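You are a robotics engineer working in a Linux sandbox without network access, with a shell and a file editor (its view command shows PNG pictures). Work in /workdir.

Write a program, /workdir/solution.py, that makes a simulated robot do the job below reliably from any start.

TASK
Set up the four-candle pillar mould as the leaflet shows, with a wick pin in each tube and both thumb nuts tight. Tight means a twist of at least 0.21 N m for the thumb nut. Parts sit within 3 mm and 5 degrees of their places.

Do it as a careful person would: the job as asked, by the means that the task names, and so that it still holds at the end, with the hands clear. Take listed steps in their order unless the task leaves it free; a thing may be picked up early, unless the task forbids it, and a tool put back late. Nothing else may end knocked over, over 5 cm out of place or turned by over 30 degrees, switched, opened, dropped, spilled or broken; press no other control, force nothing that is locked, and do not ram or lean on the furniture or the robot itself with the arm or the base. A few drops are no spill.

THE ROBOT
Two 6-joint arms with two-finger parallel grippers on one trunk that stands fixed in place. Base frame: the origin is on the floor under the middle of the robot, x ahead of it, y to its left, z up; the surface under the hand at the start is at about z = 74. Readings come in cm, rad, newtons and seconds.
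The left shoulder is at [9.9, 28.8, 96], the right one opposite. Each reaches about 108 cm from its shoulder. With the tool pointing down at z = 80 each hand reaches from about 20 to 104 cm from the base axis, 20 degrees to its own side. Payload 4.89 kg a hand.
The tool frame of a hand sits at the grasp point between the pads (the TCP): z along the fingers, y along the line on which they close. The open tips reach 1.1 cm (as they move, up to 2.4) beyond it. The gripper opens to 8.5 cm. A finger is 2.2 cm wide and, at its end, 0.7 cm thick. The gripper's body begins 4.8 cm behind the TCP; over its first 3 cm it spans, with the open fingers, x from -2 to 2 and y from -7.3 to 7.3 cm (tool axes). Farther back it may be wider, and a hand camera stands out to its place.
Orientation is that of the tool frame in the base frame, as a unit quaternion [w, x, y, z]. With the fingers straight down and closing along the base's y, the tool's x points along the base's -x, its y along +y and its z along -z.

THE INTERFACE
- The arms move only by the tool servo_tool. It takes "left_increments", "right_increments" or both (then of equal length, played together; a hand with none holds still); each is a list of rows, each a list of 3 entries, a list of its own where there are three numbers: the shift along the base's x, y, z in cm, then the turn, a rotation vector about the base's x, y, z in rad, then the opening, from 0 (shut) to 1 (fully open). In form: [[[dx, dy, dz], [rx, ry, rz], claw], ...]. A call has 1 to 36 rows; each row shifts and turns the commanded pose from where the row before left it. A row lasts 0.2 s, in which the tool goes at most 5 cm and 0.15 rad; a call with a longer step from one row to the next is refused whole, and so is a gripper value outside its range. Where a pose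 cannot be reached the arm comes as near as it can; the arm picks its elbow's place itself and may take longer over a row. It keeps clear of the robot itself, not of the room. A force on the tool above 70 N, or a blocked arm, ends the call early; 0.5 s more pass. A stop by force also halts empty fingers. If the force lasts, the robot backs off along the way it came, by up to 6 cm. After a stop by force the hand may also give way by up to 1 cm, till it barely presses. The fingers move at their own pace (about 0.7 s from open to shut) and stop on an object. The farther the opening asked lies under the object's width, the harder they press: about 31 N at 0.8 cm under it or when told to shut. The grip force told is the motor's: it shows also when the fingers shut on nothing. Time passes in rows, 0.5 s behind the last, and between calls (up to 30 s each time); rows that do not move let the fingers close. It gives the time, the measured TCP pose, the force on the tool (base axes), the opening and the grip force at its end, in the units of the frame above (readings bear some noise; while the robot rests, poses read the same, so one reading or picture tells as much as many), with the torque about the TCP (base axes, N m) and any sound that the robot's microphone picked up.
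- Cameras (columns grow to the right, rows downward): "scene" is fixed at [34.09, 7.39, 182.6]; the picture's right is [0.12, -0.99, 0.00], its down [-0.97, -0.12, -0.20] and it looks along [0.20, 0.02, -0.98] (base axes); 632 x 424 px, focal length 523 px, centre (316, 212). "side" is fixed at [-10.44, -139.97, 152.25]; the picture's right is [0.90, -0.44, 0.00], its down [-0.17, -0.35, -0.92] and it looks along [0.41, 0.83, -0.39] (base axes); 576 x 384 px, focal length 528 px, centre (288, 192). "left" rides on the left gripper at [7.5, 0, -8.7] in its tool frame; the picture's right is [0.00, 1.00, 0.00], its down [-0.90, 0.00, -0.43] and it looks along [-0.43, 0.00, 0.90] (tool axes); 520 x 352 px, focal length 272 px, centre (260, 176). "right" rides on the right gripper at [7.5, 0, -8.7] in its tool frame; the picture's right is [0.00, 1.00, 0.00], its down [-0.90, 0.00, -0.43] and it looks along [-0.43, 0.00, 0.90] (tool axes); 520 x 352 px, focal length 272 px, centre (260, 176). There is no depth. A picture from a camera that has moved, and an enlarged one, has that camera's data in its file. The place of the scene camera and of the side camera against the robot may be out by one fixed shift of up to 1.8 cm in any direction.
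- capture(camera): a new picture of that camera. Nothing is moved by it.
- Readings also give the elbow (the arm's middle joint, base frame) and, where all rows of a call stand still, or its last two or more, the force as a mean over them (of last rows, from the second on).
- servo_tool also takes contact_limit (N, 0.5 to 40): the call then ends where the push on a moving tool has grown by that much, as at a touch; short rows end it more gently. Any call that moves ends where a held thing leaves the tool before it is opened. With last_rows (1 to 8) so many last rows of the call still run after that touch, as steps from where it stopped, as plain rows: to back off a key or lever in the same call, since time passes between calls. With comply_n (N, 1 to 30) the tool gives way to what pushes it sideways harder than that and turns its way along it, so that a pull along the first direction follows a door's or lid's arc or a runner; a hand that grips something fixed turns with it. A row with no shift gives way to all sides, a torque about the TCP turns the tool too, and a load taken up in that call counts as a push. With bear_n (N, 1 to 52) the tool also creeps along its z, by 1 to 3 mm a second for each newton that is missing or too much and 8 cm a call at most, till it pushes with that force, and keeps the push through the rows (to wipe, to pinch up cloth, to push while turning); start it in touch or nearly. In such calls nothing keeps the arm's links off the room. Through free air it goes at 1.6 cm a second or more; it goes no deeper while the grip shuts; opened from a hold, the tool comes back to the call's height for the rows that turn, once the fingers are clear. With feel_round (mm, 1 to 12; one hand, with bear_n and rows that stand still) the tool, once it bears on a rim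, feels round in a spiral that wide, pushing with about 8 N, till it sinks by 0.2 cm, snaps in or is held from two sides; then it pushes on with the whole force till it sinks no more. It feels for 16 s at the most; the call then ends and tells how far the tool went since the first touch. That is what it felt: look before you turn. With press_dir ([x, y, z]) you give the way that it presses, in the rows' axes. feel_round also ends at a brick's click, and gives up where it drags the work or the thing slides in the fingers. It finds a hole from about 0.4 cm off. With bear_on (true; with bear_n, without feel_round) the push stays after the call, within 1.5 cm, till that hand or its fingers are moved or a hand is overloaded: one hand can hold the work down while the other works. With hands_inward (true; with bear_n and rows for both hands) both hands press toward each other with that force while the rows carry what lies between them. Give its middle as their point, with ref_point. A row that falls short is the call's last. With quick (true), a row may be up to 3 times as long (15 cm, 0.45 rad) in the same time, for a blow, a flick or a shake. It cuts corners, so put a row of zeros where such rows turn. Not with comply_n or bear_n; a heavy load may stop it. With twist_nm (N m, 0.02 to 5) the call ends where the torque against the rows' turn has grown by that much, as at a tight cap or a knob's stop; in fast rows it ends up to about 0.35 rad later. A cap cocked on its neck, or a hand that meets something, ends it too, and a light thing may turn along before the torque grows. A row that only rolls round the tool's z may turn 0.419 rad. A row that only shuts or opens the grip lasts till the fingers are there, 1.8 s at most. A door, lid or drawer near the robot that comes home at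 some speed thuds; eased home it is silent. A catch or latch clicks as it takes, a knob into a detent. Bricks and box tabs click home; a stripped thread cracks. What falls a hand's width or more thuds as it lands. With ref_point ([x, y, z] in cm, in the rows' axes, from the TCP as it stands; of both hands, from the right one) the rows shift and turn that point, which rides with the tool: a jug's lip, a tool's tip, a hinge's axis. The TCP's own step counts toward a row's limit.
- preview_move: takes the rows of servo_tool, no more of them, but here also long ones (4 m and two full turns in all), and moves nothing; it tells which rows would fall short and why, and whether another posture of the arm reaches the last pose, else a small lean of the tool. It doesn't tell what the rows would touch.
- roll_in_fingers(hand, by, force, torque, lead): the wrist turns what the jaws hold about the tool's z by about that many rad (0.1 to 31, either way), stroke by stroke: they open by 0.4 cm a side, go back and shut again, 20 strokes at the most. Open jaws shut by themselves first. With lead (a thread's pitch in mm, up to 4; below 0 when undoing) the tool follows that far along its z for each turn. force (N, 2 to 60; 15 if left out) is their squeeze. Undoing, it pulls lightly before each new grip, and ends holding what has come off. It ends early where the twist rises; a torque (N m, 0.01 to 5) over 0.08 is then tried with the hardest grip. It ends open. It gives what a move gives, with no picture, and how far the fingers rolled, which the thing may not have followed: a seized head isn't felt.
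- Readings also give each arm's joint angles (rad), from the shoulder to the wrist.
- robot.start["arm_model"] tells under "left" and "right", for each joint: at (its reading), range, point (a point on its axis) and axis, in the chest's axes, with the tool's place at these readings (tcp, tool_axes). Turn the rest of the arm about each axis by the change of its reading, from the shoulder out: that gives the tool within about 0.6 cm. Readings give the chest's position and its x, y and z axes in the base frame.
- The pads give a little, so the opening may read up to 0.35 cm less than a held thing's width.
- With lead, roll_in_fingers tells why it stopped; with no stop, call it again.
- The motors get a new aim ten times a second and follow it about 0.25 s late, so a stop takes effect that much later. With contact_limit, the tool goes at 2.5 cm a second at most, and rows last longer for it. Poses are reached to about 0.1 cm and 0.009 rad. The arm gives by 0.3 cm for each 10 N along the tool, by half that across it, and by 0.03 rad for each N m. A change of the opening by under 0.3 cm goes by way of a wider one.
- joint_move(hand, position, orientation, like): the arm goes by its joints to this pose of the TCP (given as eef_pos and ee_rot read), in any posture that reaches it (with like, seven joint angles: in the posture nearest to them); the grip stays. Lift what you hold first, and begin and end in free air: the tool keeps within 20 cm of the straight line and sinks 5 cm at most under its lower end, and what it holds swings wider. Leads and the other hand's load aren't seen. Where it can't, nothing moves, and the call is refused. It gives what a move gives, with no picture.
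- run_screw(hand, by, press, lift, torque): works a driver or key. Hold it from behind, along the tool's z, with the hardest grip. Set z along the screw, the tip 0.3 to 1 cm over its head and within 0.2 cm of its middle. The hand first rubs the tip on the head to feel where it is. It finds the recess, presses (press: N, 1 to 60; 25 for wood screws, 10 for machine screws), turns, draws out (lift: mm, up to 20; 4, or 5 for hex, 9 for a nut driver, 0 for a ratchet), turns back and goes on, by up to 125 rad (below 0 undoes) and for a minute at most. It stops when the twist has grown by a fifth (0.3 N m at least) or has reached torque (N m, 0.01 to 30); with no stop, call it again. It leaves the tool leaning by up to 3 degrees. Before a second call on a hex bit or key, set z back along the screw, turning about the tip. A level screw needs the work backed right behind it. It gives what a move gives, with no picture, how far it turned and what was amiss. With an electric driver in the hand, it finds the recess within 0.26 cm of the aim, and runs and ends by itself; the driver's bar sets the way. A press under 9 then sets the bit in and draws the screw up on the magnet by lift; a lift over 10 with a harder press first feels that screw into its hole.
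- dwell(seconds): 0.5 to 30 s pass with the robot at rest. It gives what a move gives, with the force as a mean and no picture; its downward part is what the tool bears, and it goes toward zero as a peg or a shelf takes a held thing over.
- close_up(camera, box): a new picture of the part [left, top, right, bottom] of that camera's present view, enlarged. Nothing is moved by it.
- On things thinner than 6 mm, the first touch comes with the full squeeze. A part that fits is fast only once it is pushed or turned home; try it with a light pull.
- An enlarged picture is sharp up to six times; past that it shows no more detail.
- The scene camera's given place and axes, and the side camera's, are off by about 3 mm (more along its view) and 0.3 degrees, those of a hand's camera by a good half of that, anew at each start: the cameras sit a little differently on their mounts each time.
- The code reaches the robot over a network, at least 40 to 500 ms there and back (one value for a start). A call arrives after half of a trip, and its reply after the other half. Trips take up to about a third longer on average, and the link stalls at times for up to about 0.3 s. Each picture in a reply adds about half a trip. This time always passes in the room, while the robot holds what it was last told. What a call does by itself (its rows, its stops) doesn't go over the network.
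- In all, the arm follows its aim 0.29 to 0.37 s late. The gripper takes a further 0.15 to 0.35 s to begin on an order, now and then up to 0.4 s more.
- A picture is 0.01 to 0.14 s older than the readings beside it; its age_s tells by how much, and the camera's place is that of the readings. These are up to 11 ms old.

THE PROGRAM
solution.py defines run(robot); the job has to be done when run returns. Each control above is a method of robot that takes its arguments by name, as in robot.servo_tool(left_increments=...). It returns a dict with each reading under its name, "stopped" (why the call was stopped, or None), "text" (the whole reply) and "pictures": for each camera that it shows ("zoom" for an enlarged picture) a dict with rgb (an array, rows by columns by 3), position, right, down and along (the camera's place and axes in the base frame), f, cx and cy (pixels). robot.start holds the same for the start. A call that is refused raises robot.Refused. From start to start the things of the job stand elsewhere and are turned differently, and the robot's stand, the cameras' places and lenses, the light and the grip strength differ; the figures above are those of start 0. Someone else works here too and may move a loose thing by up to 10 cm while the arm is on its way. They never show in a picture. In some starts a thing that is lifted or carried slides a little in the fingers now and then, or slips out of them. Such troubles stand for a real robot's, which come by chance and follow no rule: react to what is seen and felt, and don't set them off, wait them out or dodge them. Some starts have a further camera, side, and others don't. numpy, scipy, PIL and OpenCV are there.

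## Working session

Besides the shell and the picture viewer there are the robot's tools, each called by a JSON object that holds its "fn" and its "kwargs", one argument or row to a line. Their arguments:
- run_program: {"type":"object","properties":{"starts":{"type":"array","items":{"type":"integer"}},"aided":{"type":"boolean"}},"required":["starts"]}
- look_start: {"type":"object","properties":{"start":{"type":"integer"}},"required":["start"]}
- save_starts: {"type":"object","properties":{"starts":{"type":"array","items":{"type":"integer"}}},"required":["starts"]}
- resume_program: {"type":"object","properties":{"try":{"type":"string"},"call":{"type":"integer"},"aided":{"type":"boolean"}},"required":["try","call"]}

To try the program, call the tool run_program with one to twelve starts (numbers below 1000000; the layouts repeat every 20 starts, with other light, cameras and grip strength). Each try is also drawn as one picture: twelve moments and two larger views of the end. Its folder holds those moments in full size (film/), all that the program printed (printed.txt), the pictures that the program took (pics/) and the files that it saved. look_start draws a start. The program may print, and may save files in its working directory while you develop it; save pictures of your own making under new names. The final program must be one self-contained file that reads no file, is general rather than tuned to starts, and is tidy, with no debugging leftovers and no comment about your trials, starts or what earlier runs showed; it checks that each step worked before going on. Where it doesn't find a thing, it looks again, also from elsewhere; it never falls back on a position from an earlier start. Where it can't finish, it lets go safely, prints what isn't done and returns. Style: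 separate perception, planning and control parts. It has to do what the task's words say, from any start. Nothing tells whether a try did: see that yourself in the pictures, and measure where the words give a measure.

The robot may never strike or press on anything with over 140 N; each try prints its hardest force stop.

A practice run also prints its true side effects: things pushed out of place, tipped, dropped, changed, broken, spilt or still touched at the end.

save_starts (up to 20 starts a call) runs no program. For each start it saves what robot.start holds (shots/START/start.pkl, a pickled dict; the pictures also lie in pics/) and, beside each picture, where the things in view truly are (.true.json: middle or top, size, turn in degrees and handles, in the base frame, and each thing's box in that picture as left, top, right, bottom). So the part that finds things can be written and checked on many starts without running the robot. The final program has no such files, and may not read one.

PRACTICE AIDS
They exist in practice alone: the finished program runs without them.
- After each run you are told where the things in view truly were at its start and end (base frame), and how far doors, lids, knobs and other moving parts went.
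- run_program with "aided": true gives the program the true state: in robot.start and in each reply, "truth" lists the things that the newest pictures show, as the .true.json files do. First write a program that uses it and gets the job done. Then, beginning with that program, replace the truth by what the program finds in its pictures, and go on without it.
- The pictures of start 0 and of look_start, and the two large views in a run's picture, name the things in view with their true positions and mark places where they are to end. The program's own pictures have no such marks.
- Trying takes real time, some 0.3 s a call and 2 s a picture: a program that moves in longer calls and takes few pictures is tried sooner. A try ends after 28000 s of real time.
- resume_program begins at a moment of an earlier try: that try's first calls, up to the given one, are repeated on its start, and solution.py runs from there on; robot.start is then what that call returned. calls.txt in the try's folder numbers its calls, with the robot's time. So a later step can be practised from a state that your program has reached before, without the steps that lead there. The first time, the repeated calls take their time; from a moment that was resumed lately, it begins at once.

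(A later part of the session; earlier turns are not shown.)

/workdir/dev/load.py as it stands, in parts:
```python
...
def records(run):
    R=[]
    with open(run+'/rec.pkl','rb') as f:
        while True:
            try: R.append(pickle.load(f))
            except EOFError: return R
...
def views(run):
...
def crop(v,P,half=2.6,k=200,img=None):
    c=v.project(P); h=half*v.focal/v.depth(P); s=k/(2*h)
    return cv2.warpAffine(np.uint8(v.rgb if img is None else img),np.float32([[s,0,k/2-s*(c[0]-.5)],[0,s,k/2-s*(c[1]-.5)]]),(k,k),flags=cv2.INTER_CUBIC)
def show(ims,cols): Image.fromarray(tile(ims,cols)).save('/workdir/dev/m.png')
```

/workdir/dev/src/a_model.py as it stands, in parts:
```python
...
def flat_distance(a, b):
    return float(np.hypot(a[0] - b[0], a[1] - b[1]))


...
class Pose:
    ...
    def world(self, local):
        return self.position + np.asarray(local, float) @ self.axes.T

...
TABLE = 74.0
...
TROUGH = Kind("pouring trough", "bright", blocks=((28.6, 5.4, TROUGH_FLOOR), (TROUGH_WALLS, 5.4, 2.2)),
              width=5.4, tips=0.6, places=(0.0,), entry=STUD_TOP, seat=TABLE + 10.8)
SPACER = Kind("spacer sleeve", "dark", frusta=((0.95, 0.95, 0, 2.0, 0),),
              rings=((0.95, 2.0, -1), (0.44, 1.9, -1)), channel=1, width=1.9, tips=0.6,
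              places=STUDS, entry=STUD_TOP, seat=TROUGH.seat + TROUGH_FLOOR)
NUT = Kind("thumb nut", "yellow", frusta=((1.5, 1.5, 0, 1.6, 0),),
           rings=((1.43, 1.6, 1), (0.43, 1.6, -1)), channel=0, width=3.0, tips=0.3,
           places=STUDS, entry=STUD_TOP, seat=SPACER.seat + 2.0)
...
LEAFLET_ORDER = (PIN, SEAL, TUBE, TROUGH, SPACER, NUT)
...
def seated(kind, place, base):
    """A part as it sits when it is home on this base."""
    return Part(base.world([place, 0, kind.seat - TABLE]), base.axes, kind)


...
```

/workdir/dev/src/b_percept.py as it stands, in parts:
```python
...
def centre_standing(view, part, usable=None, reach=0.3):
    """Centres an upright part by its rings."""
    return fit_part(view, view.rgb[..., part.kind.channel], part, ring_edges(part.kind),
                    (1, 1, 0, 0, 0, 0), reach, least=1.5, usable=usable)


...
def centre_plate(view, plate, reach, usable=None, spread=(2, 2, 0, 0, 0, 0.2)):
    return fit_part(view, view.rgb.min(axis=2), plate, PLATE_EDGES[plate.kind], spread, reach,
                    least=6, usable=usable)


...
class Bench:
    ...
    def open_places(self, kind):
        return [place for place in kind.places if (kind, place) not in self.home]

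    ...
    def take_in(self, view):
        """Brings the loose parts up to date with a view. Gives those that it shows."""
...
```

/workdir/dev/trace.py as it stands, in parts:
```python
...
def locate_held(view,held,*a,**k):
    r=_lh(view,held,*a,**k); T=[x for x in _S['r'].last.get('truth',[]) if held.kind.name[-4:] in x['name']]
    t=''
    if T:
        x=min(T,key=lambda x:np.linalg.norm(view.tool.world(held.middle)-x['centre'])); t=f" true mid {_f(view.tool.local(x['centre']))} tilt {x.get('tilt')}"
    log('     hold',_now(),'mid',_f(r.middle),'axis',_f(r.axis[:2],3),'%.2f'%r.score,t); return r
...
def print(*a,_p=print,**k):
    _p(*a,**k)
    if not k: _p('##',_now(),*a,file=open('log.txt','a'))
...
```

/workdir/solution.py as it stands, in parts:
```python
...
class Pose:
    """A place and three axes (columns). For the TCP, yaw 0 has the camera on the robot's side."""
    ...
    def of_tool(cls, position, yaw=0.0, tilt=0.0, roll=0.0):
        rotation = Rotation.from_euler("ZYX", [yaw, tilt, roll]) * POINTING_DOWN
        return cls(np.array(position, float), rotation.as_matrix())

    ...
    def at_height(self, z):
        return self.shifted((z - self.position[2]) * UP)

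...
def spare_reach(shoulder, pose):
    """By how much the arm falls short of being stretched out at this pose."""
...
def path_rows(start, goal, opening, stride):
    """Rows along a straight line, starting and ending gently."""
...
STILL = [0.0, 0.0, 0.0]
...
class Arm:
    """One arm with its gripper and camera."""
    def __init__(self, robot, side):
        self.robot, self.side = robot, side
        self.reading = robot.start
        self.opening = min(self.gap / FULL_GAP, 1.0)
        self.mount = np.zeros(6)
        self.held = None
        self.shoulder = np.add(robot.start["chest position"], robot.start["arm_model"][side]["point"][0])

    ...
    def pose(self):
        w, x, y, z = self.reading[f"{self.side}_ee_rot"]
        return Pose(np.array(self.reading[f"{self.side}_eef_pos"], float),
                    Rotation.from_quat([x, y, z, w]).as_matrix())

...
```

```bash
cd /workdir; cat dev/exp.py; cat dev/lay.py; cat dev/fake.py | head -80; cat dev/t2.py; cat dev/lib.py | head -60
```

```text
def _F(a): return _f(a.reading[a.side+'_ft_force'],1)+_f(a.reading[a.side+'_wrist_torque'])
def _foot(j): return _f(j.bench.base.local(j.arm.load.position)+[0,0,74])
def _tail(a): return [l[:260] for l in a.reading['text'].split('\n') if not l.startswith(('left','right_','chest','t:','truth','right joints'))]
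def _take(j,kind,side=None):
    for _ in range(3):
        try:
            sh={s:a.shoulder for s,a in j.arms.items() if side in(None,s)}
            spare,s,part,place=choose_move(j.bench,kind,sh,j.arm.side); j.use(s); j.pick(part)
            if kind is TROUGH:
                h=j.arm.held; j.arm.held=h.turned(-wrapped(2*h.heading)/2*UP,h.position)
            return place
        except Setback as e: print(e); j.arm.held=None; j.search(kind)
def _rebase(j):
    a=j.arm; a.travel(aloft(Pose.of_tool(j.bench.base.position+[9,0,0]),a.held).shifted(4*UP)); j.bench.follow_base(a.look(),a.held)
def _entry(j,kind,place,yaw,o,turn=0):
    a=j.arm; b=j.bench
    def at(z):
        t=seated(kind,place,b.base).at_height(z).shifted(b.base.axes@np.r_[o,0])
        return plan_setting(a.held,t.turned(turn*UP,t.position),yaw)
    a.travel(aloft(at(kind.entry),a.held)); a.feel_to(at(kind.entry+0.5)); b.follow_base(a.look(),a.held)
    a.settle(at(kind.entry+0.4),0.06,0.005 if kind is TROUGH else 0.015)
    t=a.feel_to(at(kind.entry-0.9),0.15,3)
    log('ENTRY',kind.name,o,turn,'touch',t,_foot(j),'hd %.4f'%(wrapped(2*(a.load.heading-b.base.heading))/2),_F(a),_now())
    return at,t
def _round(j,w=4,n=5):
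    a=j.arm; t0=a.reading['t']
    a.reading=j.robot.servo_tool(**{a.side+'_increments':[[STILL,STILL,0]]*2},bear_n=n,feel_round=w)
    log('   ROUND',_foot(j),_F(a),'%.1f s'%(a.reading['t']-t0),_tail(a))
def _out(j):
    a=j.arm; t=a.move(aloft(a.pose,a.held),stride=0.5,contact_limit=6)
    if t: log('   stuck on the way out',_foot(j),_F(a)); a.move(aloft(a.pose,a.held),stride=0.5,comply_n=2)
def expA(j):
    place=_take(j,SPACER,'right'); a=j.arm; place=-12.8
    yaw=setting_yaw(a.held,seated(SPACER,place,j.bench.base),j.bench.base,0)
    for i,o in enumerate([(0,0),(.1,0),(-.1,0),(0,.1),(0,-.1),(.2,0),(-.2,0),(0,.2),(0,-.2),(.25,.25),(-.25,-.25),(0,0)]):
        at,t=_entry(j,SPACER,place,yaw,o)
        if i==0: a.look(); j.robot.close_up(camera='right',box=[200,130,320,260])
        if t and a.load.position[2]>SPACER.entry-0.5: _round(j,4,4 if i%2 else 8)
        else:
            if i%2: t=a.move(at(85.9),stride=0.3,contact_limit=5,comply_n=1)
            else: t=a.feel_to(at(85.9),0.3)
            log('   DOWN',i%2,t,_foot(j),_F(a),_tail(a))
        _out(j)
def expC(j):
    _take(j,TROUGH); a=j.arm
    yaw=setting_yaw(a.held,seated(TROUGH,0,j.bench.base),j.bench.base,a.pose.tool_angles[0])
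    a.travel(aloft(a.pose,a.held)); v=a.look(); r=locate_held(v,a.held,0.05); log('prior',_f(a.held.position,3),'fit',_f(r.position,3),'%.4f'%(r.heading-a.held.heading))
    for i,(o,turn) in enumerate([((0,0),0),((.1,0),0),((-.1,0),0),((0,.1),0),((0,-.1),0),((0,0),.01),((0,0),-.01),((.2,0),0),((0,-.2),0),((-.15,.15),.008),((0,0),0)]):
        at,t=_entry(j,TROUGH,0.0,yaw,o,turn)
        if t and a.load.position[2]>TROUGH.entry-0.5: _round(j,4,4 if i%2 else 8); log('      hd %.4f'%(wrapped(2*(a.load.heading-j.bench.base.heading))/2))
        else:
            if i%2: t=a.move(at(85.0),stride=0.3,contact_limit=5,comply_n=1)
            else: t=a.feel_to(at(85.0),0.3)
            log('   DOWN',i%2,t,_foot(j),_F(a),'hd %.4f'%(wrapped(2*(a.load.heading-j.bench.base.heading))/2),_tail(a))
        _out(j); _rebase(j)
def _spin(a,angle,dz=0,**o):
    n=int(np.ceil(abs(angle)/0.4)); ax=a.pose.axis
    return a.play([[[0,0,dz/n],(ax*angle/n).tolist(),a.opening]]*n,**o)
def expB(j):
    _take(j,NUT,'right'); a=j.arm; place=-12.8
    def pull():
        z=a.pose.position[2]; t=a.move(a.pose.shifted(0.5*UP),stride=0.1,contact_limit=3); log('   PULL',t,_foot(j),_F(a)); return t
    for i,o in enumerate([(0,0),(0,0),(.12,0),(-.12,0),(0,.12),(0,-.12),(.25,0),(0,0)]):
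        at,t=_entry(j,NUT,place,1.9,o)
        if i==0: a.look(); j.robot.close_up(camera='right',box=[200,130,320,260])
        if a.load.position[2]>NUT.entry-0.2: _round(j,4,4)
        if i==0 and not pull(): a.feel_to(at(NUT.entry-0.9),0.15,3); log('   again',_foot(j),_F(a))
        parts=(1,1,1,1) if i<2 else (4,)
        for x in parts:
            _spin(a,x,bear_n=4); log('   SPIN',x,_foot(j),_F(a),_tail(a))
            if i==1 and not pull(): a.feel_to(a.pose.shifted(-0.8*UP),0.15,3)
        fast=pull()
        _spin(a,-4.8,0.1); log('   BACK',_foot(j),_F(a),_tail(a))
        if pull():
            log('still fast'); h=a.held; a.held=None
            a.reading=j.robot.roll_in_fingers(hand=a.side,by=-12,lead=-1.25); log(_tail(a)); a.held=h; a.set_jaws(0)
        _out(j)
def _views(j,where):
    for yaw,tilt in ((0,0.1),(1.4,0.3),(-1.4,0.3)):
        j.look_from(viewpoint(np.r_[where[:2],TABLE+2],38,yaw,tilt))
def expD(j):
    b=j.bench
    for _ in range(3):
        try: j.fit_one(PIN)
        except Setback as e: print(e); j.regroup()
    for kind,over,tilt in ((PIN,1,0.3),(SEAL,0,1.2),(SEAL,1,0.3),(TUBE,0,0.6),(TUBE,1,0.1),(SPACER,0,1.2),(NUT,0,1.2),(SPACER,1,0.3),(NUT,1,0.3)):
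        try:
            if not b.loose_of(kind): continue
            _take(j,kind); a=j.arm
            where=b.base.position+[-1.5,np.random.uniform(-9,9),0] if over else a.pose.position
            a.travel(aloft(Pose.of_tool(where,0,0),a.held)); a.move(aloft(Pose.of_tool(where,0,0,tilt if a.side=='right' else -tilt),a.held).shifted(2*UP*(tilt>0.5)))
            a.release(); log('DROP',kind.name,_f(where),_now(),_tail(a)); _views(j,where)
            log([(x['centre'],x.get('tilt'),x.get('yaw')) for x in _S['r'].last.get('truth',[]) if kind.name[-4:] in x['name']])
        except Setback as e: print(e); j.arm.held=None
def _work(j):
    j.survey(); x=j.robot.start['right_eef_pos'][0]
    {58.6:expA,54.2:expB,55.8:expC,54.5:expD}[min((58.6,54.2,55.8,54.5),key=lambda k:abs(k-x))](j)
Job.work=_work
from load import *
import collections
A=collections.defaultdict(list)
im=np.full((4*330,5*400,3),255,np.uint8)
col={'wick pin':(90,90,90),'mould seal':(200,40,20),'mould tube':(30,80,200),'spacer sleeve':(0,0,0),'thumb nut':(200,170,0)}
for s in range(20):
    T={}
    for f in glob.glob(f'../shots/{s}/pics/*.true.json'):
        for x in json.load(open(f))['things']: T[(x['name'],tuple(np.round(x.get('centre',x.get('top')),1)))]=x
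    ox,oy=(s%5)*400,(s//5)*330
    P=lambda p:(int(ox+170-3*p[1]),int(oy+320-3.5*(p[0]-35)))
    d=pickle.load(open(f'../shots/{s}/start.pkl','rb'))
    b=find_base(View(d['pictures']['right'],8.5))
    cv2.fillConvexPoly(im,cv2.convexHull(np.array([P(c) for c in b.corners(*BASE_SIZE,1)])),(180,180,180))
    for (n,c),x in T.items():
        A[n].append(c)
        if n in col: cv2.circle(im,P(c),int(x['size'][0]*1.6),col[n],-1)
        elif 'trough' in n:
            cv2.fillConvexPoly(im,cv2.convexHull(np.array([P(c) for c in Plate.level(c[0],c[1],np.radians(x['yaw'])).corners(*TROUGH_SIZE,1)])),(100,180,180))
        else: print(s,x)
    cv2.putText(im,str(s),(ox+5,oy+20),0,.6,(0,0,0)); cv2.rectangle(im,(ox,oy),(ox+399,oy+329),(0,0,0))
    print(s,{n:sum(1 for k in T if k[0]==n) for n in col},'side' in d['pictures'],d['left_eef_pos'],d['right_eef_pos'])
for n in A: print(n,len(A[n]),np.min(A[n],0),np.max(A[n],0))
Image.fromarray(im).save('m.png')
# crude kinematic stand-in: catches coding errors before a real try
from load import *
import os,sys
os.makedirs('/tmp/fake',exist_ok=True)
R=records('../runs/012_start11'); C=[r for r in R if r['tag']=='call' and r['pics']]
start=pickle.load(open('../shots/11/start.pkl','rb')); 
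V=[View(picture(c),8.5) for c in C]
b=find_plate(V[0],BASE,V[0].open_view); B=Bench(b)
for v in V[:1]+V[4:7]: B.take_in(v)
S={h:np.array([6,y,96.]) for h,y in(('left',42),('right',-42))}
for k in LEAFLET_ORDER:
    while B.open_places(k):
        t=time.time(); sp,side,p,pl=choose_move(B,k,S,'left'); g=plan_grasp(p,B.obstacles(without=p)); held=p.relative_to(g.pose)
        tg=seated(k,pl,b); y=setting_yaw(held,tg,b,g.pose.tool_angles[0]); ps=plan_setting(held,tg,y)
        sc=locate_held(V[0],held,0.1).score
        print(k.name,round(sp,1),side,p.position,pl,'yaw',np.degrees(g.pose.tool_angles[0]).round(),g.gap,round(g.room,2),np.degrees(ps.tool_angles).round(),ps.position,round(clearance(ps,k.width+1.3,B.obstacles(without=p)),2),aloft(ps,held).position[2].round(1),f'{time.time()-t:.1f}s',B.follow_base(V[0],held))
        B.loose.remove(p); B.home.add((k,pl))
from load import *
import sys
for run in sorted(glob.glob('../runs/012*')):
    R=records(run); C={r['n']:r for r in R if r['tag']=='call'}; T=truth(run)
    V=[(r['h'],r['label'],View(picture(C[r['n']]),r['gap'])) for r in R if r['tag']=='view']
    t=time.time(); b=find_plate(V[0][2],BASE,V[0][2].open_view)
    m,b,e=calibrate({h:[v for g,l,v in V if g==h and l!='outer'] for h in('right','left')},b)
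    B=Bench(b); t1=time.time()
    for h,l,v in V:
        v.remount(m[h]); v.__dict__.pop('open_view',None); B.take_in(v)
    out=[]
    for p in B.loose:
        c=[x for x in T if p.kind.name[-4:] in x['name']]; x=min(c,key=lambda x:flat_distance(p.position,x['centre'])); d=flat_distance(p.position,x['centre'])
        out.append(f"{p.kind.name[-4:]}{p.score:.1f}:"+(f'{d:.2f}' if d<1 else f'!{p.position[:2].round()}'))
    print(run[-8:],f'{e:.2f} {t1-t:.1f}s {time.time()-t1:.1f}s',len(out),*sorted(out))
import numpy as np, pickle, cv2, json
from scipy.spatial.transform import Rotation as Rot
from scipy import ndimage as ndi
from scipy.optimize import least_squares
from PIL import Image
def proj(c,P):
    d=np.asarray(P,float)-c['position']; z=d@c['along']
    return np.stack([c['cx']+c['f']*(d@c['right'])/z, c['cy']+c['f']*(d@c['down'])/z],-1)
def ray(c,u):
    u=np.asarray(u,float)
    return np.asarray(c['along'])+(u[...,:1]-c['cx'])/c['f']*np.asarray(c['right'])+(u[...,1:]-c['cy'])/c['f']*np.asarray(c['down'])
def onz(c,u,z):
    r=ray(c,u); return c['position']+r*((z-c['position'][2])/r[...,2:3])
def tri(cs,us):
    A=np.zeros((3,3)); b=np.zeros(3)
    for c,u in zip(cs,us):
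        r=ray(c,u); r/=np.linalg.norm(r); M=np.eye(3)-np.outer(r,r); A+=M; b+=M@c['position']
    return np.linalg.solve(A,b)
def loadpic(base):
    c=json.load(open(base+'.json')); c={k:(np.array(v) if isinstance(v,list) else v) for k,v in c.items()}
    c['rgb']=np.array(Image.open(base+'.png').convert('RGB')); return c
def tile(ims,cols):
    h=max(i.shape[0] for i in ims); w=max(i.shape[1] for i in ims); rows=(len(ims)+cols-1)//cols
    M=np.zeros((rows*h,cols*w,3),np.uint8)
    for k,i in enumerate(ims): M[k//cols*h:k//cols*h+i.shape[0],k%cols*w:k%cols*w+i.shape[1]]=i
    return M
def edges(img,uv,nrm,reach,step=0.25,sig=0.7):
    """offset along nrm of strongest falling edge (bright inside -> dark outside)"""
    t=np.arange(-reach,reach+1e-6,step)
    P=uv[:,None,:]+t[None,:,None]*nrm[:,None,:]-0.5
    prof=ndi.map_coordinates(img,[P[...,1],P[...,0]],order=1,mode='nearest')
    g=-ndi.gaussian_filter1d(prof,sig/step,axis=1,order=1,mode='nearest')/step
    k=np.clip(g.argmax(1),1,len(t)-2); i=np.arange(len(uv))
    a,b,c=g[i,k-1],g[i,k],g[i,k+1]
    off=t[k]+step*np.clip(0.5*(a-c)/np.minimum(a-2*b+c,-1e-9),-1,1)
    h,w=img.shape
    ok=(uv[:,0]>2)&(uv[:,1]>2)&(uv[:,0]<w-2)&(uv[:,1]<h-2)&(np.abs(off)<reach-0.3)
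    return off,b*ok
def corr(c,d):
    """camera with mount error d (3 shift, 3 rot; camera axes)"""
    A=np.array([c['right'],c['down'],c['along']]).T
    B=A@Rot.from_rotvec(d[3:]).as_matrix()
    o=dict(c); o['position']=c['position']+A@d[:3]; o['right'],o['down'],o['along']=B.T
    return o
def fitcirc(cams,imgs,p0,free=(1,1,1,1),pol=1,reaches=(8,4,2,2),thr=4,arc=None):
    """circle x,y,z,r ; pol=1 bright inside"""
    p=np.array(p0,float); free=np.array(free,bool); th=np.linspace(0,2*np.pi,72,endpoint=False); u=np.c_[np.cos(th),np.sin(th),0*th]
    for reach in reaches:
        obs=[]
        for c,g in zip(cams,imgs):
            P=p[:3]+p[3]*u; uv=proj(c,P); tg=proj(c,P+0.01*np.cross([0,0,1],u))-uv
            n=np.c_[tg[:,1],-tg[:,0]]; n/=np.linalg.norm(n,axis=1)[:,None]; n*=np.sign(((proj(c,P+0.01*u)-uv)*n).sum(1))[:,None]
            o,s=edges(g*pol,uv,n,reach); ok=s>thr
            if arc is not None:
                v=c['position']-p[:3]; v[2]=0; ok&=arc*(u@v/np.linalg.norm(v))>-0.1
            obs.append((ok,uv+o[:,None]*n,n))
        def res(q):
            pp=p.copy(); pp[free]=q
            return np.concatenate([((proj(c,pp[:3]+pp[3]*u)-e)*n).sum(1)[ok] for c,(ok,e,n) in zip(cams,obs)])
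        f=least_squares(res,p[free],loss='cauchy',f_scale=0.4); p[free]=f.x
```

View /workdir/start0/pics/000_scene.png

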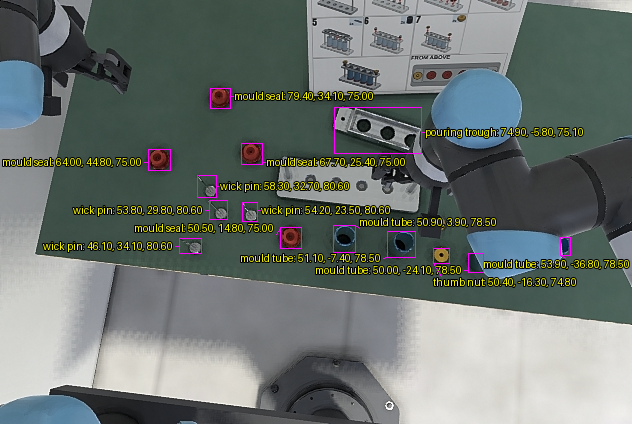

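```bash
cd /workdir/dev; python3 - <<'E'
import re
s=open('src/a_model.py').read()
s=s.replace("seat=TABLE + 10.8)","seat=TABLE + 11.02)")
s=s.replace('frusta=((1.5, 1.5, 0, 1.6, 0),),','frusta=((0.9, 0.9, 0, 0.5, 0), (1.5, 1.5, 0.5, 1.6, 0)),').replace("width=3.0, tips=0.3","width=3.0, tips=0.4")
open('src/a_model.py','w').write(s)
E
cat > tmp.py <<'E'
from load import *
import collections
S=collections.defaultdict(list); H=collections.defaultdict(list); I=collections.defaultdict(list); L=collections.Counter()
for run in sorted(glob.glob('../runs/01[345]*')):
    V=views(run); ks=sorted(V)
    for i,n in enumerate(ks):
        v=V[n]; L[v.label]+=1
        if v.label=='pick':
            b=v.bench
            if not b.loose: continue
            p=min(b.loose,key=lambda p:flat_distance(p.position,v.tool.position))
            seen=[q for q in b.take_in(v) if q.kind is p.kind and flat_distance(q.position,p.position)<2.2]
            S[p.kind.name].append(round(seen[0].score,2) if seen else None)
        if v.label=='_' and v.held:
            r=locate_held(v,v.held,0.05); H[v.held.kind.name].append((round(r.score,2),round(float(np.linalg.norm(r.middle-v.held.middle)),2)))
        if v.label=='inspect':
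            b=v.bench
            kind=[k for k in LEAFLET_ORDER if b.open_places(k)][0] 
            pl=min(kind.places,key=lambda pl:flat_distance(seated(kind,pl,b.base).position,v.tool.position)); t=seated(kind,pl,b.base)
            if kind is TROUGH: r=centre_plate(v,t,0.4)
            else: r=centre_standing(v,t)
            I[kind.name].append((round(r.score,2),round(flat_distance(r.position,t.position),2)))
print(L)
for D in (S,H,I):
    for k in D: print(k,D[k])
    print()
E
python3 tmp.py; grep -h -c . ../runs/013*/log.txt; grep -h -A3 -i "PICK wick" ../runs/013_start5/log.txt | head -30; grep -n "preview" -A3 ../runs/0*/calls.txt | head -10
```

```text
Counter({'insert': 175, 'pick': 125, 'survey': 120, '_': 108, 'inspect': 86, '_entry': 31, '_views': 24, 'regroup': 23, '_tighten': 20, '_rebase': 11, 'search': 8, 'expC': 1, 'expB': 1, 'expA': 1})
wick pin [0.96, 0.98, 0.96, 0.98, 0.98, 0.96, 0.98, 0.96, 0.96, 0.98, 0.98, 0.94, 1.0, 1.0, 0.94, 0.98, 0.94, 0.98, 0.98, 0.96, 0.98, 1.0, 0.96, 0.98, 0.98, 0.94, 0.98, 0.96, 0.98, 0.96, 0.96, 1.0, 0.98, 0.98, 0.94, 0.98]
seal [0.73, 0.76, 0.75, 0.76, 0.72, 0.86, 0.69, 0.72, 0.69, 0.79, 0.82, 0.8, 0.8, 0.77, 0.81, 0.75, 0.66, 0.68, 0.62, 0.65, 0.67, 0.72, 0.7, 0.78, 0.68, 0.74, 0.8, 0.82]
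tube [0.97, 0.83, 0.94, 0.85, 0.95, 0.83, 0.86, 0.91, 0.92, 0.85, 0.91, 0.91, 0.86, 0.86, 0.86, 0.9, 0.93, 0.89, 0.91, 0.92]
pouring trough [0.82, 0.95, 0.68, 0.98, 0.97, 0.9]
spacer sleeve [0.53, 0.48, 0.7, 0.56, 0.74, 0.61, 0.69, 0.44, 0.56, 0.48, 0.62]
thumb nut [0.98, 0.96, 0.77, 0.99, 0.98, 0.96, 0.96, 0.99, 0.97, 0.94, 0.98, 0.93, 0.94, 0.95, 0.99, 0.97, 0.99, 0.96, 0.95, 0.96, 0.97, 0.9, 0.95, 0.99]

wick pin [(0.96, 0.07), (0.98, 0.04), (0.96, 0.07), (0.98, 0.04), (0.98, 0.02), (0.98, 0.03), (0.98, 0.02), (0.98, 0.03), (0.94, 0.02), (0.98, 0.05), (0.92, 0.03), (0.96, 0.04), (0.96, 0.03), (0.9, 0.03), (0.88, 0.04), (0.98, 0.05), (0.96, 0.04), (0.98, 0.04), (0.94, 0.05), (0.96, 0.05), (0.98, 0.03), (0.94, 0.02), (0.98, 0.03), (0.96, 0.02), (0.98, 0.03), (0.94, 0.03), (0.9, 0.02), (0.92, 0.03), (0.98, 0.04), (0.96, 0.04), (0.96, 0.03), (0.98, 0.02)]
seal [(0.85, 0.08), (0.74, 0.08), (0.83, 0.14), (0.89, 0.19), (0.83, 0.09), (0.86, 0.15), (0.86, 0.12), (0.82, 0.1), (0.8, 0.11), (0.79, 0.1), (0.0, 0.0), (0.74, 0.14), (0.71, 0.15), (0.89, 0.14), (0.73, 0.13), (0.8, 0.14), (0.76, 0.19), (0.7, 0.2), (0.72, 0.23), (0.73, 0.2), (0.81, 0.12), (0.74, 0.12), (0.88, 0.14), (0.96, 0.15)]
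tube [(0.62, 0.13), (0.62, 0.08), (0.68, 0.11), (0.68, 0.09), (0.68, 0.1), (0.62, 0.09), (0.62, 0.13), (0.6, 0.1), (0.61, 0.11), (0.56, 0.11), (0.76, 0.15), (0.6, 0.13), (0.6, 0.14), (0.6, 0.13), (0.68, 0.11), (0.68, 0.12), (0.66, 0.12), (0.64, 0.12)]
pouring trough [(0.71, 0.1), (0.0, 0.0), (0.57, 0.04), (0.9, 0.07), (0.81, 0.06)]
spacer sleeve [(0.48, 0.12), (0.54, 0.14), (0.29, 0.05), (0.5, 0.09), (0.5, 0.17), (0.25, 0.12), (0.43, 0.06), (0.43, 0.07)]
thumb nut [(0.37, 0.12), (0.47, 0.13), (0.33, 0.13), (0.32, 0.12), (0.43, 0.22), (0.47, 0.24), (0.35, 0.27), (0.45, 0.26), (0.5, 0.24), (0.5, 0.26), (0.5, 0.26), (0.52, 0.26), (0.48, 0.24), (0.47, 0.22), (0.55, 0.3), (0.45, 0.28), (0.42, 0.25), (0.45, 0.21), (0.47, 0.26), (0.5, 0.22), (0.47, 0.1)]

wick pin [(0.81, 0.01), (0.67, 0.08), (0.58, 0.07), (0.65, 0.12), (0.56, 0.04), (0.52, 0.06), (0.67, 0.06), (0.65, 0.04), (0.62, 0.07), (0.48, 0.08), (0.52, 0.09), (0.44, 0.09), (0.6, 0.08), (0.58, 0.09), (0.77, 0.09), (0.5, 0.08), (0.67, 0.08), (0.58, 0.07), (0.54, 0.05), (0.56, 0.07), (0.52, 0.09), (0.65, 0.03), (0.69, 0.03), (0.48, 0.07), (0.58, 0.09), (0.6, 0.06), (0.6, 0.02), (0.58, 0.1), (0.81, 0.03), (0.54, 0.04), (0.6, 0.05)]
seal [(0.9, 0.12), (0.85, 0.08), (0.77, 0.07), (0.69, 0.11), (0.7, 0.14), (0.75, 0.13), (0.74, 0.01), (0.82, 0.1), (0.8, 0.08), (0.7, 0.02), (0.78, 0.02), (0.71, 0.1), (0.78, 0.06), (0.59, 0.07), (0.78, 0.06), (0.56, 0.06), (0.69, 0.02), (0.83, 0.12), (0.74, 0.06), (0.74, 0.09), (0.79, 0.05)]
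tube [(0.74, 0.18), (0.65, 0.16), (0.66, 0.13), (0.67, 0.14), (0.65, 0.08), (0.61, 0.11), (0.62, 0.16), (0.68, 0.1), (0.65, 0.03), (0.65, 0.03), (0.62, 0.13), (0.68, 0.1), (0.66, 0.03), (0.64, 0.06), (0.65, 0.02), (0.64, 0.07)]
spacer sleeve [(0.09, 0.28), (0.15, 0.14), (0.34, 0.03), (0.29, 0.06), (0.35, 0.08), (0.3, 0.1), (0.27, 0.07), (0.43, 0.18)]
thumb nut [(0.09, 0.23), (0.11, 0.03), (0.92, 0.19), (0.42, 0.2), (0.88, 0.15), (0.88, 0.19), (0.42, 0.33)]
pouring trough [(0.79, 0.03), (0.75, 0.09), (0.82, 0.09)]

33
18
55
22
[23 t=49.3] PICK wick pin right [57.2 18.1 74.0] 1.00
     got gap 0.31 N 16.7 held [-0.04 0.00 12.83] yaw 0
     hold [34 t=None] mid [-0.01 0.02 6.19] axis [0.001 -0.002] 0.92  true mid [-0.04 0.04 6.20] tilt 0
     touch [43 t=89.5] tcp [73.13 -4.10 87.48] goal z 87.19 foot [-8.16 -0.08 74.69] F [0.1, -0.1, 0.1] (0.15,)
--
[48 t=100.1] PICK wick pin left [68.9 27.8 74.0] 1.00
     got gap 0.3 N 16.9 held [-0.04 0.00 12.83] yaw 0
     hold [59 t=None] mid [-0.04 0.03 6.21] axis [0.000 0.001] 0.96  true mid [-0.11 -0.02 6.25] tilt 0
     base [63 t=None] True [-0.03 0.05] 0.0008 1.00
--
[70 t=None] PICK wick pin left [69.3 37.2 74.0] 0.98
     got gap 0.3 N 16.8 held [-0.01 0.00 12.79] yaw -0
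     hold [80 t=None] mid [-0.03 0.02 6.17] axis [0.004 -0.002] 0.83  true mid [-0.10 -0.01 6.15] tilt 0
     touch [91 t=184.4] tcp [72.98 6.77 87.49] goal z 87.17 foot [2.66 0.04 74.72] F [-0.3, 0.1, 0.5] (0.15,)
--
[95 t=None] PICK wick pin left [70.6 32.6 74.0] 0.95
     got gap 0.3 N 17.1 held [0.11 0.00 12.90] yaw 0
   [103 t=205.3] servo_tool stopped in row 10 (left hand): the held thing left the tool; the comma ['heard: thud']
## [104 t=206.5] Trying again: the wick pin slipped out of the fingers.
[106 t=None] PICK wick pin left [70.8 32.8 74.0] 0.94
     got gap 0.29 N 17.0 held [0.02 0.00 12.81] yaw 0
     hold [116 t=None] mid [-0.01 0.01 6.17] axis [-0.003 -0.004] 0.90  true mid [-0.08 0.01 6.15] tilt 0
     touch [124 t=243.1] tcp [72.85 12.07 87.46] goal z 87.17 foot [8.15 -0.01 74.69] F [0.9, -0.4, 0.9] (0.15,)
```

```bash
cd /workdir/dev; cat > tmp.py <<'E'
from load import *
A={k:[] for k in('sp','sh','si','np','nh','ni')}
for run in sorted(glob.glob('../runs/01[345]*')):
    V=views(run); ks=sorted(V)
    for i,n in enumerate(ks):
        v=V[n]
        if v.label=='pick' and v.bench.loose:
            p=min(v.bench.loose,key=lambda p:flat_distance(p.position,v.tool.position))
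            if p.kind in(SPACER,NUT): A['sp' if p.kind is SPACER else 'np'].append(crop(v,p.middle,2.4,150))
        if v.label in('insert','_entry') and v.held and v.held.kind in(SPACER,NUT):
            A['sh' if v.held.kind is SPACER else 'nh'].append(crop(v,v.tool.world(v.held.middle),2.6,150))
        if v.label=='inspect':
            b=v.bench
            kind=[k for k in LEAFLET_ORDER if b.open_places(k)][0] 
            pl=min(kind.places,key=lambda pl:flat_distance(seated(kind,pl,b.base).position,v.tool.position)); t=seated(kind,pl,b.base)
            if kind in(SPACER,NUT): A['si' if kind is SPACER else 'ni'].append(crop(v,t.middle,2.6,150))
ims=[]
for k in A:
    l=A[k][::max(1,len(A[k])//8)][:8]; ims+=l+[np.zeros((150,150,3),np.uint8)]*(8-len(l))
show(ims,8)
E
python3 tmp.py
```

```text
(no output)
```

View /workdir/dev/m.png

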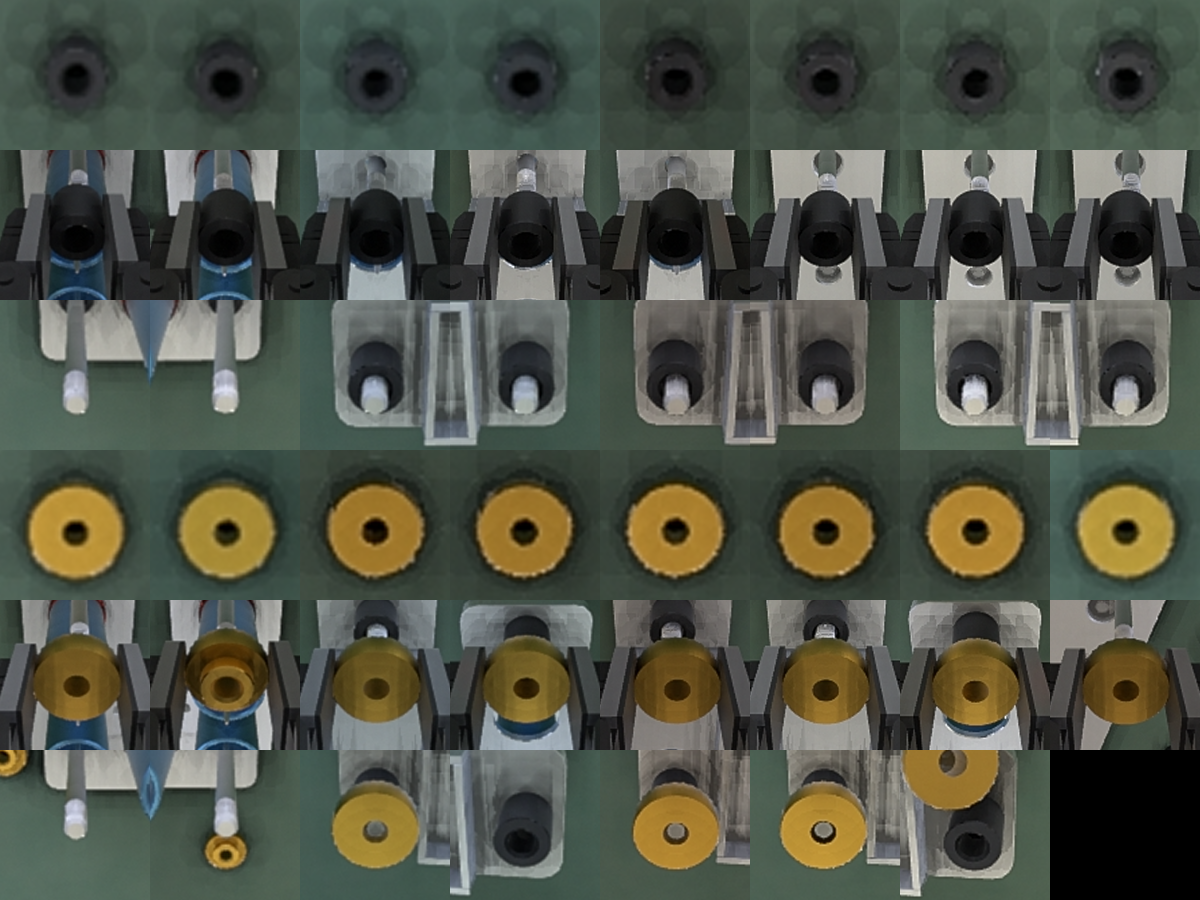

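```bash
cd /workdir; cat dev/src/[a-e]_*.py > solution.py; cat >> solution.py <<'E'
def run(robot):
    a=Arm(robot,'right'); print(a.shoulder)
    for i,(p,yaw,tilt) in enumerate([((60,-20,78),0,0),((48,-20,76),0,-0.6),((48,-30,76),2.1,0.96),((48,-40,76),-2.1,0.96),((80,-20,76),0,0.96),((110,-20,76),0,0),((60,-20,78),1.57,0.96),((60,-20,78),-1.57,0.96),((46,-42,76),3.0,0.96),((60,-20,78),-2.9,0)]):
        g=Pose.of_tool(p,yaw,tilt); up=g.at_height(94)
        rows=path_rows(a.pose,up,1.0,4.5); rows=[[np.sum([r[0] for r in rows],0).tolist(),Rotation.from_matrix(up.axes@a.pose.axes.T).as_rotvec().tolist(),1.0],[(g.position-up.position).tolist(),STILL,1.0]]
        r=robot.preview_move(right_increments=rows)
        print(p,yaw,tilt,'%.1f'%spare_reach(a.shoulder,g),{k:v for k,v in r.items() if k not in('text',)} if i in(0,5) else '',repr(r['text'][:500]))
    m=robot.start['arm_model']
    for s in m: print(s,np.round(m[s]['point'],1).tolist(),np.round(m[s]['range'],2).tolist(),m[s]['tcp'])
E
```

```text
(no output)
```

{"fn": "run_program", "kwargs": {
  "starts": [1],
  "aided": true
}}

```text
start 1: the program ran to its end; ended at 2 s after 10 calls; force stops 0; side effects: none; picture: runs/016_start1/film.png
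truly, at the start (base frame, cm): wick pin middle [63.0, 27.5, 80.6], turned -103.0 degrees; mould seal middle [70.5, 28.9, 75.0], turned -76.0 degrees; mould tube middle [86.9, -6.7, 78.5], turned 79.0 degrees; wick pin middle [62.1, 23.0, 80.6], turned -114.0 degrees; mould seal middle [80.7, 42.6, 75.0], turned -114.0 degrees; mould tube middle [79.3, -28.3, 78.5], turned -111.0 degrees; wick pin middle [62.4, 18.5, 80.6], turned -70.0 degrees; mould seal middle [79.9, 24.1, 75.0], turned -29.0 degrees; mould tube middle [56.9, -16.4, 78.5], turned 148.0 degrees; wick pin middle [59.0, 5.0, 80.6], turned -113.0 degrees; mould seal middle [54.9, -5.8, 75.0], turned 118.0 degrees; mould tube middle [68.7, -31.9, 78.5], turned 37.0 degrees; pouring trough middle [78.4, 0.7, 75.1], turned -85.0 degrees; spacer sleeve middle [52.2, 15.3, 75.0], turned 158.0 degrees; spacer sleeve middle [65.5, -20.6, 75.0], turned -56.0 degrees; thumb nut middle [48.2, -29.9, 74.8], turned 82.0 degrees
truly, at the end (base frame, cm): wick pin middle [63.0, 27.5, 80.6], turned -103.0 degrees; mould seal middle [70.5, 28.9, 75.0], turned -76.0 degrees; mould tube middle [86.9, -6.7, 78.5], turned 79.0 degrees; wick pin middle [62.1, 23.0, 80.6], turned -114.0 degrees; mould seal middle [80.7, 42.6, 75.0], turned -114.0 degrees; mould tube middle [79.3, -28.3, 78.5], turned -111.0 degrees; wick pin middle [62.4, 18.5, 80.6], turned -70.0 degrees; mould seal middle [79.9, 24.1, 75.0], turned -29.0 degrees; mould tube middle [56.9, -16.4, 78.5], turned 148.0 degrees; wick pin middle [59.0, 5.0, 80.6], turned -113.0 degrees; mould seal middle [54.9, -5.8, 75.0], turned 118.0 degrees; mould tube middle [68.7, -31.9, 78.5], turned 37.0 degrees; pouring trough middle [78.4, 0.7, 75.1], turned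 -85.0 degrees; spacer sleeve middle [52.2, 15.3, 75.0], turned 158.0 degrees; spacer sleeve middle [65.5, -20.6, 75.0], turned -56.0 degrees; thumb nut middle [48.2, -29.9, 74.8], turned 82.0 degrees
-28.3, 78.5], 'size': [4.0, 4.0, 9.0], 'yaw': -111.0, 'tilt': 0, 'foot_top_z': [74.0, 83.0]}, {'name': 'wick pin', 'centre': [62.4, 18.5, 80.6], 'size': [2.2, 2.2, 13.2], 'yaw': -70.0, 'tilt': 0, 'foot_top_z': [74.0, 87.2]}, {'name': 'mould seal', 'centre': [79.9, 24.1, 75.0], 'size': [4.4, 4.4, 2.0], 'yaw': -29.0, 'tilt': 0, 'foot_top_z': [74.0, 76.0]}, {'name': 'mould tube', 'centre': [56.9, -16.4, 78.5], 'size': [4.0, 4.0, 9.0], 'yaw': 148.0, 'tilt': 0, 'foot_top_z': [74.0, 83.0]}, {'name': 'wick pin', 'centre': [59.0, 5.0, 80.6], 'size': [2.2, 2.2, 13.2], 'yaw': -113.0, 'tilt': 0, 'foot_top_z': [74.0, 87.2]}, {'name': 'mould seal', 'centre': [54.9, -5.8, 75.0], 'size': [4.4, 4.4, 2.0], 'yaw': 118.0, 'tilt': 0, 'foot_top_z': [74.0, 76.0]}, {'name': 'mould tube', 'centre': [68.7, -31.9, 78.5], 'size': [4.0, 4.0, 9.0], 'yaw': 37.0, 'tilt': 0, 'foot_top_z': [74.0, 83.0]}, {'name': 'pouring trough', 'centre': [78.4, 0.7, 75.1], 'size': [28.6, 5.4, 2.2], 'yaw': -85.0, 'tilt': 0, 'foot_top_z': [74.0, 76.2]}, {'name': 'spacer sleeve', 'centre': [52.2, 15.3, 75.0], 'size': [1.9, 1.9, 2.0], 'yaw': 158.0, 'tilt': 0, 'foot_top_z': [74.0, 76.0]}, {'name': 'spacer sleeve', 'centre': [65.5, -20.6, 75.0], 'size': [1.9, 1.9, 2.0], 'yaw': -56.0, 'tilt': 0, 'foot_top_z': [74.0, 76.0]}, {'name': 'thumb nut', 'centre': [48.2, -29.9, 74.8], 'size': [3.0, 3.0, 1.6], 'yaw': 82.0, 'tilt': 0, 'foot_top_z': [74.0, 75.6]}], 'pictures': {}} 'right hand would fall short: row 1, 2 (row 1: joint 3 at its end (1 is at the shoulder); short by 18.2 cm and 0.0 rad; no clear posture reaches the last pose from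 here)'
(60, -20, 78) 1.57 0.96 24.2  'every row is in reach'
(60, -20, 78) -1.57 0.96 41.1  'every row is in reach'
(46, -42, 76) 3.0 0.96 66.5  "right hand would fall short: row 1, 2 (row 1: the arm would meet the robot's body; short by 2.6 cm and 0.244 rad; another posture of the arm reaches the last pose)"
(60, -20, 78) -2.9 0 36.5  'every row is in reach'
left [[6.0, 42.0, 0.0], [8.0, 28.3, 0.0], [8.0, 28.3, 0.0], [15.4, 42.6, 41.4], [53.8, 48.1, 35.6], [55.6, 35.6, 35.6], [65.5, 37.0, 25.6]] [[-2.97, 2.97], [-1.66, 1.95], [0.0, 0.0], [0.03, 2.86], [-1.15, 4.76], [-2.97, 2.97], [-3.05, 3.05]] [65.47, 36.99, 11.45]
right [[6.0, -42.0, 0.0], [4.1, -28.3, 0.0], [4.1, -28.3, 0.0], [20.3, -39.4, 39.9], [57.9, -34.2, 30.1], [56.2, -21.6, 30.1], [66.1, -20.3, 20.1]] [[-2.97, 2.97], [-1.66, 1.95], [0.0, 0.0], [0.03, 2.86], [-1.15, 4.76], [-2.97, 2.97], [-3.05, 3.05]] [66.12, -20.3, 5.9]
```

```bash
cd /workdir; python3 - <<'E'
import re
for l in open('runs/016_start1/printed.txt'):
    l=re.sub(r"'truth': \[.*\], 'pictures'","'pictures'",l); print(l[:420].rstrip())
E
```

```text
[  6.   -42.    96.01]
(60, -20, 78) 0 0 36.5 {'stopped': None, 'every row is in reach': '', 'pictures': {}} 'every row is in reach'
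(48, -20, 76) 0 -0.6 58.8  'every row is in reach'
(48, -30, 76) 2.1 0.96 52.0  'every row is in reach'
(48, -40, 76) -2.1 0.96 59.7  'every row is in reach'
(80, -20, 76) 0 0.96 -5.9  'right hand would fall short: row 1, 2 (row 1: joint 3 at its end (1 is at the shoulder); short by 5.4 cm and 0.332 rad; no clear posture reaches the last pose from here)'
(110, -20, 76) 0 0 -11.8 {'stopped': None, 'right hand would fall short': 'row 1, 2 (row 1: joint 3 at its end (1 is at the shoulder); short by 18.2 cm and 0.0 rad; no clear posture reaches the last pose from here)', 'pictures': {}} 'right hand would fall short: row 1, 2 (row 1: joint 3 at its end (1 is at the shoulder); short by 18.2 cm and 0.0 rad; no clear posture reaches the last pose from here)'
(60, -20, 78) 1.57 0.96 24.2  'every row is in reach'
(60, -20, 78) -1.57 0.96 41.1  'every row is in reach'
(46, -42, 76) 3.0 0.96 66.5  "right hand would fall short: row 1, 2 (row 1: the arm would meet the robot's body; short by 2.6 cm and 0.244 rad; another posture of the arm reaches the last pose)"
(60, -20, 78) -2.9 0 36.5  'every row is in reach'
left [[6.0, 42.0, 0.0], [8.0, 28.3, 0.0], [8.0, 28.3, 0.0], [15.4, 42.6, 41.4], [53.8, 48.1, 35.6], [55.6, 35.6, 35.6], [65.5, 37.0, 25.6]] [[-2.97, 2.97], [-1.66, 1.95], [0.0, 0.0], [0.03, 2.86], [-1.15, 4.76], [-2.97, 2.97], [-3.05, 3.05]] [65.47, 36.99, 11.45]
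right [[6.0, -42.0, 0.0], [4.1, -28.3, 0.0], [4.1, -28.3, 0.0], [20.3, -39.4, 39.9], [57.9, -34.2, 30.1], [56.2, -21.6, 30.1], [66.1, -20.3, 20.1]] [[-2.97, 2.97], [-1.66, 1.95], [0.0, 0.0], [0.03, 2.86], [-1.15, 4.76], [-2.97, 2.97], [-3.05, 3.05]] [66.12, -20.3, 5.9]
```

```bash
cd /workdir; grep -h "base \[.*False" runs/01[345]*/log.txt | wc -l; grep -B2 "base \[.*False" runs/01[345]*/log.txt | cut -c1-170 | head -40; cd dev; cat > tmp.py <<'E'
from load import *
for run in ('../runs/013_start2','../runs/014_start0'):
    for r in records(run):
        if r['tag']=='call' and r['name']=='roll_in_fingers':
            d=r['reply']; s=r['args']['hand']; print(r['n'],r['args'],d['t'],d['stopped'],{k:v for k,v in d.items() if not k.startswith(('left','right','chest','t','stopp'))},d[s+'_joint angles'][6],d[s+'_eef_pos'],d[s+'_finger_gap'])
E
python3 tmp.py | cut -c1-420
```

```text
28
runs/014_start0/log.txt-[277 641.0] PICK pouring trough right [75.0 -5.7 74.0] 0.75
runs/014_start0/log.txt-     got gap 5.39 N 30.7 held [0.07 0.00 2.52] yaw 78
runs/014_start0/log.txt:     base [288 641.0] False [0.00 0.00] 0.0000 1.00
--
runs/014_start0/log.txt-     touch [291 680.2] tcp [63.11 4.14 91.13] goal z 90.88 foot [-0.03 0.05 88.60] F [0.3, -0.4, -4.1] (0.15,)
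runs/014_start0/log.txt-     touch [292 684.9] tcp [63.07 4.12 89.66] goal z 87.03 foot [-0.06 0.09 87.13] F [-0.6, 0.2, -2.8] (0.12, 12)
runs/014_start0/log.txt:     base [295 684.9] False [0.00 0.00] 0.0000 1.00
runs/014_start0/log.txt-     hold [295 684.9] mid [0.16 0.05 1.44] axis [0.013 0.001] 0.77  true mid [0.21 0.10 1.44] tilt 2
runs/014_start0/log.txt-     touch [300 697.3] tcp [63.13 4.19 91.29] goal z 90.89 foot [-0.04 0.03 88.75] F [-1.4, -0.3, -3.0] (0.15,)
runs/014_start0/log.txt:     base [303 697.3] False [0.00 0.00] 0.0000 1.00
runs/014_start0/log.txt-     hold [303 697.3] mid [0.17 0.05 1.44] axis [0.020 0.001] 0.68  true mid [0.22 0.16 1.44] tilt 0
runs/014_start0/log.txt-     touch [305 704.7] tcp [63.20 4.22 91.38] goal z 90.89 foot [-0.04 -0.05 88.84] F [-0.5, -0.4, -2.6] (0.15,)
runs/014_start0/log.txt:     base [308 704.7] False [0.00 0.00] 0.0000 1.00
runs/014_start0/log.txt-     hold [308 704.7] mid [0.18 0.04 1.44] axis [0.028 0.001] 0.75  true mid [0.24 0.13 1.44] tilt 0
runs/014_start0/log.txt-     touch [311 713.7] tcp [63.02 4.27 91.28] goal z 90.89 foot [-0.01 0.12 88.74] F [-0.6, -1.4, -2.7] (0.15,)
runs/014_start0/log.txt:     base [314 713.7] False [0.00 0.00] 0.0000 1.00
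runs/014_start0/log.txt-     hold [314 713.7] mid [0.18 0.05 1.44] axis [0.036 0.001] 0.72  true mid [0.19 0.07 1.53] tilt 0
runs/014_start0/log.txt-     touch [318 724.1] tcp [63.10 4.37 91.36] goal z 90.88 foot [0.08 0.05 88.82] F [-0.3, -0.5, -1.9] (0.15,)
runs/014_start0/log.txt:     base [321 724.1] False [0.00 0.00] 0.0000 1.00
--
runs/014_start3/log.txt-[345 741.1] PICK pouring trough right [81.6 -3.8 74.0] 0.95
runs/014_start3/log.txt-     got gap 5.39 N 37.5 held [-0.03 0.00 2.50] yaw -72
runs/014_start3/log.txt:     base [356 741.1] False [0.00 0.00] 0.0000 1.00
--
runs/014_start3/log.txt-     touch [358 778.4] tcp [68.01 -5.83 90.20] goal z 88.00 foot [0.13 -0.06 87.70] F [-0.8, 0.3, -2.3] (0.3,)
runs/014_start3/log.txt-     touch [359 780.6] tcp [68.05 -5.88 90.19] goal z 87.00 foot [0.07 -0.10 87.69] F [0.5, -0.1, -1.8] (0.12, 12)
runs/014_start3/log.txt:     base [362 780.6] False [0.00 0.00] 0.0000 1.00
--
runs/014_start3/log.txt-     touch [365 790.9] tcp [68.03 -5.97 90.18] goal z 88.00 foot [-0.01 -0.08 87.68] F [0.6, 0.5, -1.7] (0.3,)
runs/014_start3/log.txt-     touch [366 793.1] tcp [68.01 -5.97 90.18] goal z 87.00 foot [-0.02 -0.07 87.68] F [-0.3, -0.7, -0.8] (0.12, 12)
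runs/014_start3/log.txt:     base [369 793.1] False [0.00 0.00] 0.0000 1.00
--
runs/014_start3/log.txt-     touch [373 804.6] tcp [68.05 -5.94 90.19] goal z 88.00 foot [0.02 -0.09 87.69] F [-0.1, -0.8, -2.1] (0.3,)
runs/014_start3/log.txt-     touch [374 806.7] tcp [68.08 -5.93 90.19] goal z 87.00 foot [0.01 -0.13 87.69] F [0.1, -0.9, -1.3] (0.12, 12)
runs/014_start3/log.txt:     base [377 806.7] False [0.00 0.00] 0.0000 1.00
--
runs/014_start3/log.txt-     touch [384 822.1] tcp [67.84 -5.95 90.23] goal z 88.00 foot [0.02 0.10 87.73] F [0.3, 0.1, -1.1] (0.3,)
runs/014_start3/log.txt-     touch [385 824.3] tcp [67.86 -5.95 90.23] goal z 87.00 foot [0.01 0.08 87.73] F [-0.6, -0.3, -1.8] (0.12, 12)
runs/014_start3/log.txt:     base [388 824.3] False [0.00 0.00] 0.0000 1.00
--
425 {'hand': 'right', 'by': 31, 'torque': 0.3, 'lead': 1.25} 974.1 the grip shut on nothing {'fingers rolled': 3.84, 'strokes': 2} -0.55 [63.19, -8.4, 91.59] 0.01
427 {'hand': 'right', 'by': 31, 'torque': 0.3, 'lead': 1.25} 976.5 the jaws are shut, and hold nothing {'fingers rolled': 0.0, 'strokes': 0} -0.55 [63.19, -8.39, 91.59] 0.01
448 {'hand': 'right', 'by': 31, 'torque': 0.3, 'lead': 1.25} 1035.8 the grip shut on nothing {'heard': 'thud', 'fingers rolled': 0.0, 'strokes': 0} -0.082 [63.24, 16.78, 91.45] 0.0
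450 {'hand': 'right', 'by': 31, 'torque': 0.3, 'lead': 1.25} 1038.3 the jaws are shut, and hold nothing {'fingers rolled': 0.0, 'strokes': 0} -0.082 [63.24, 16.78, 91.45] 0.0
```

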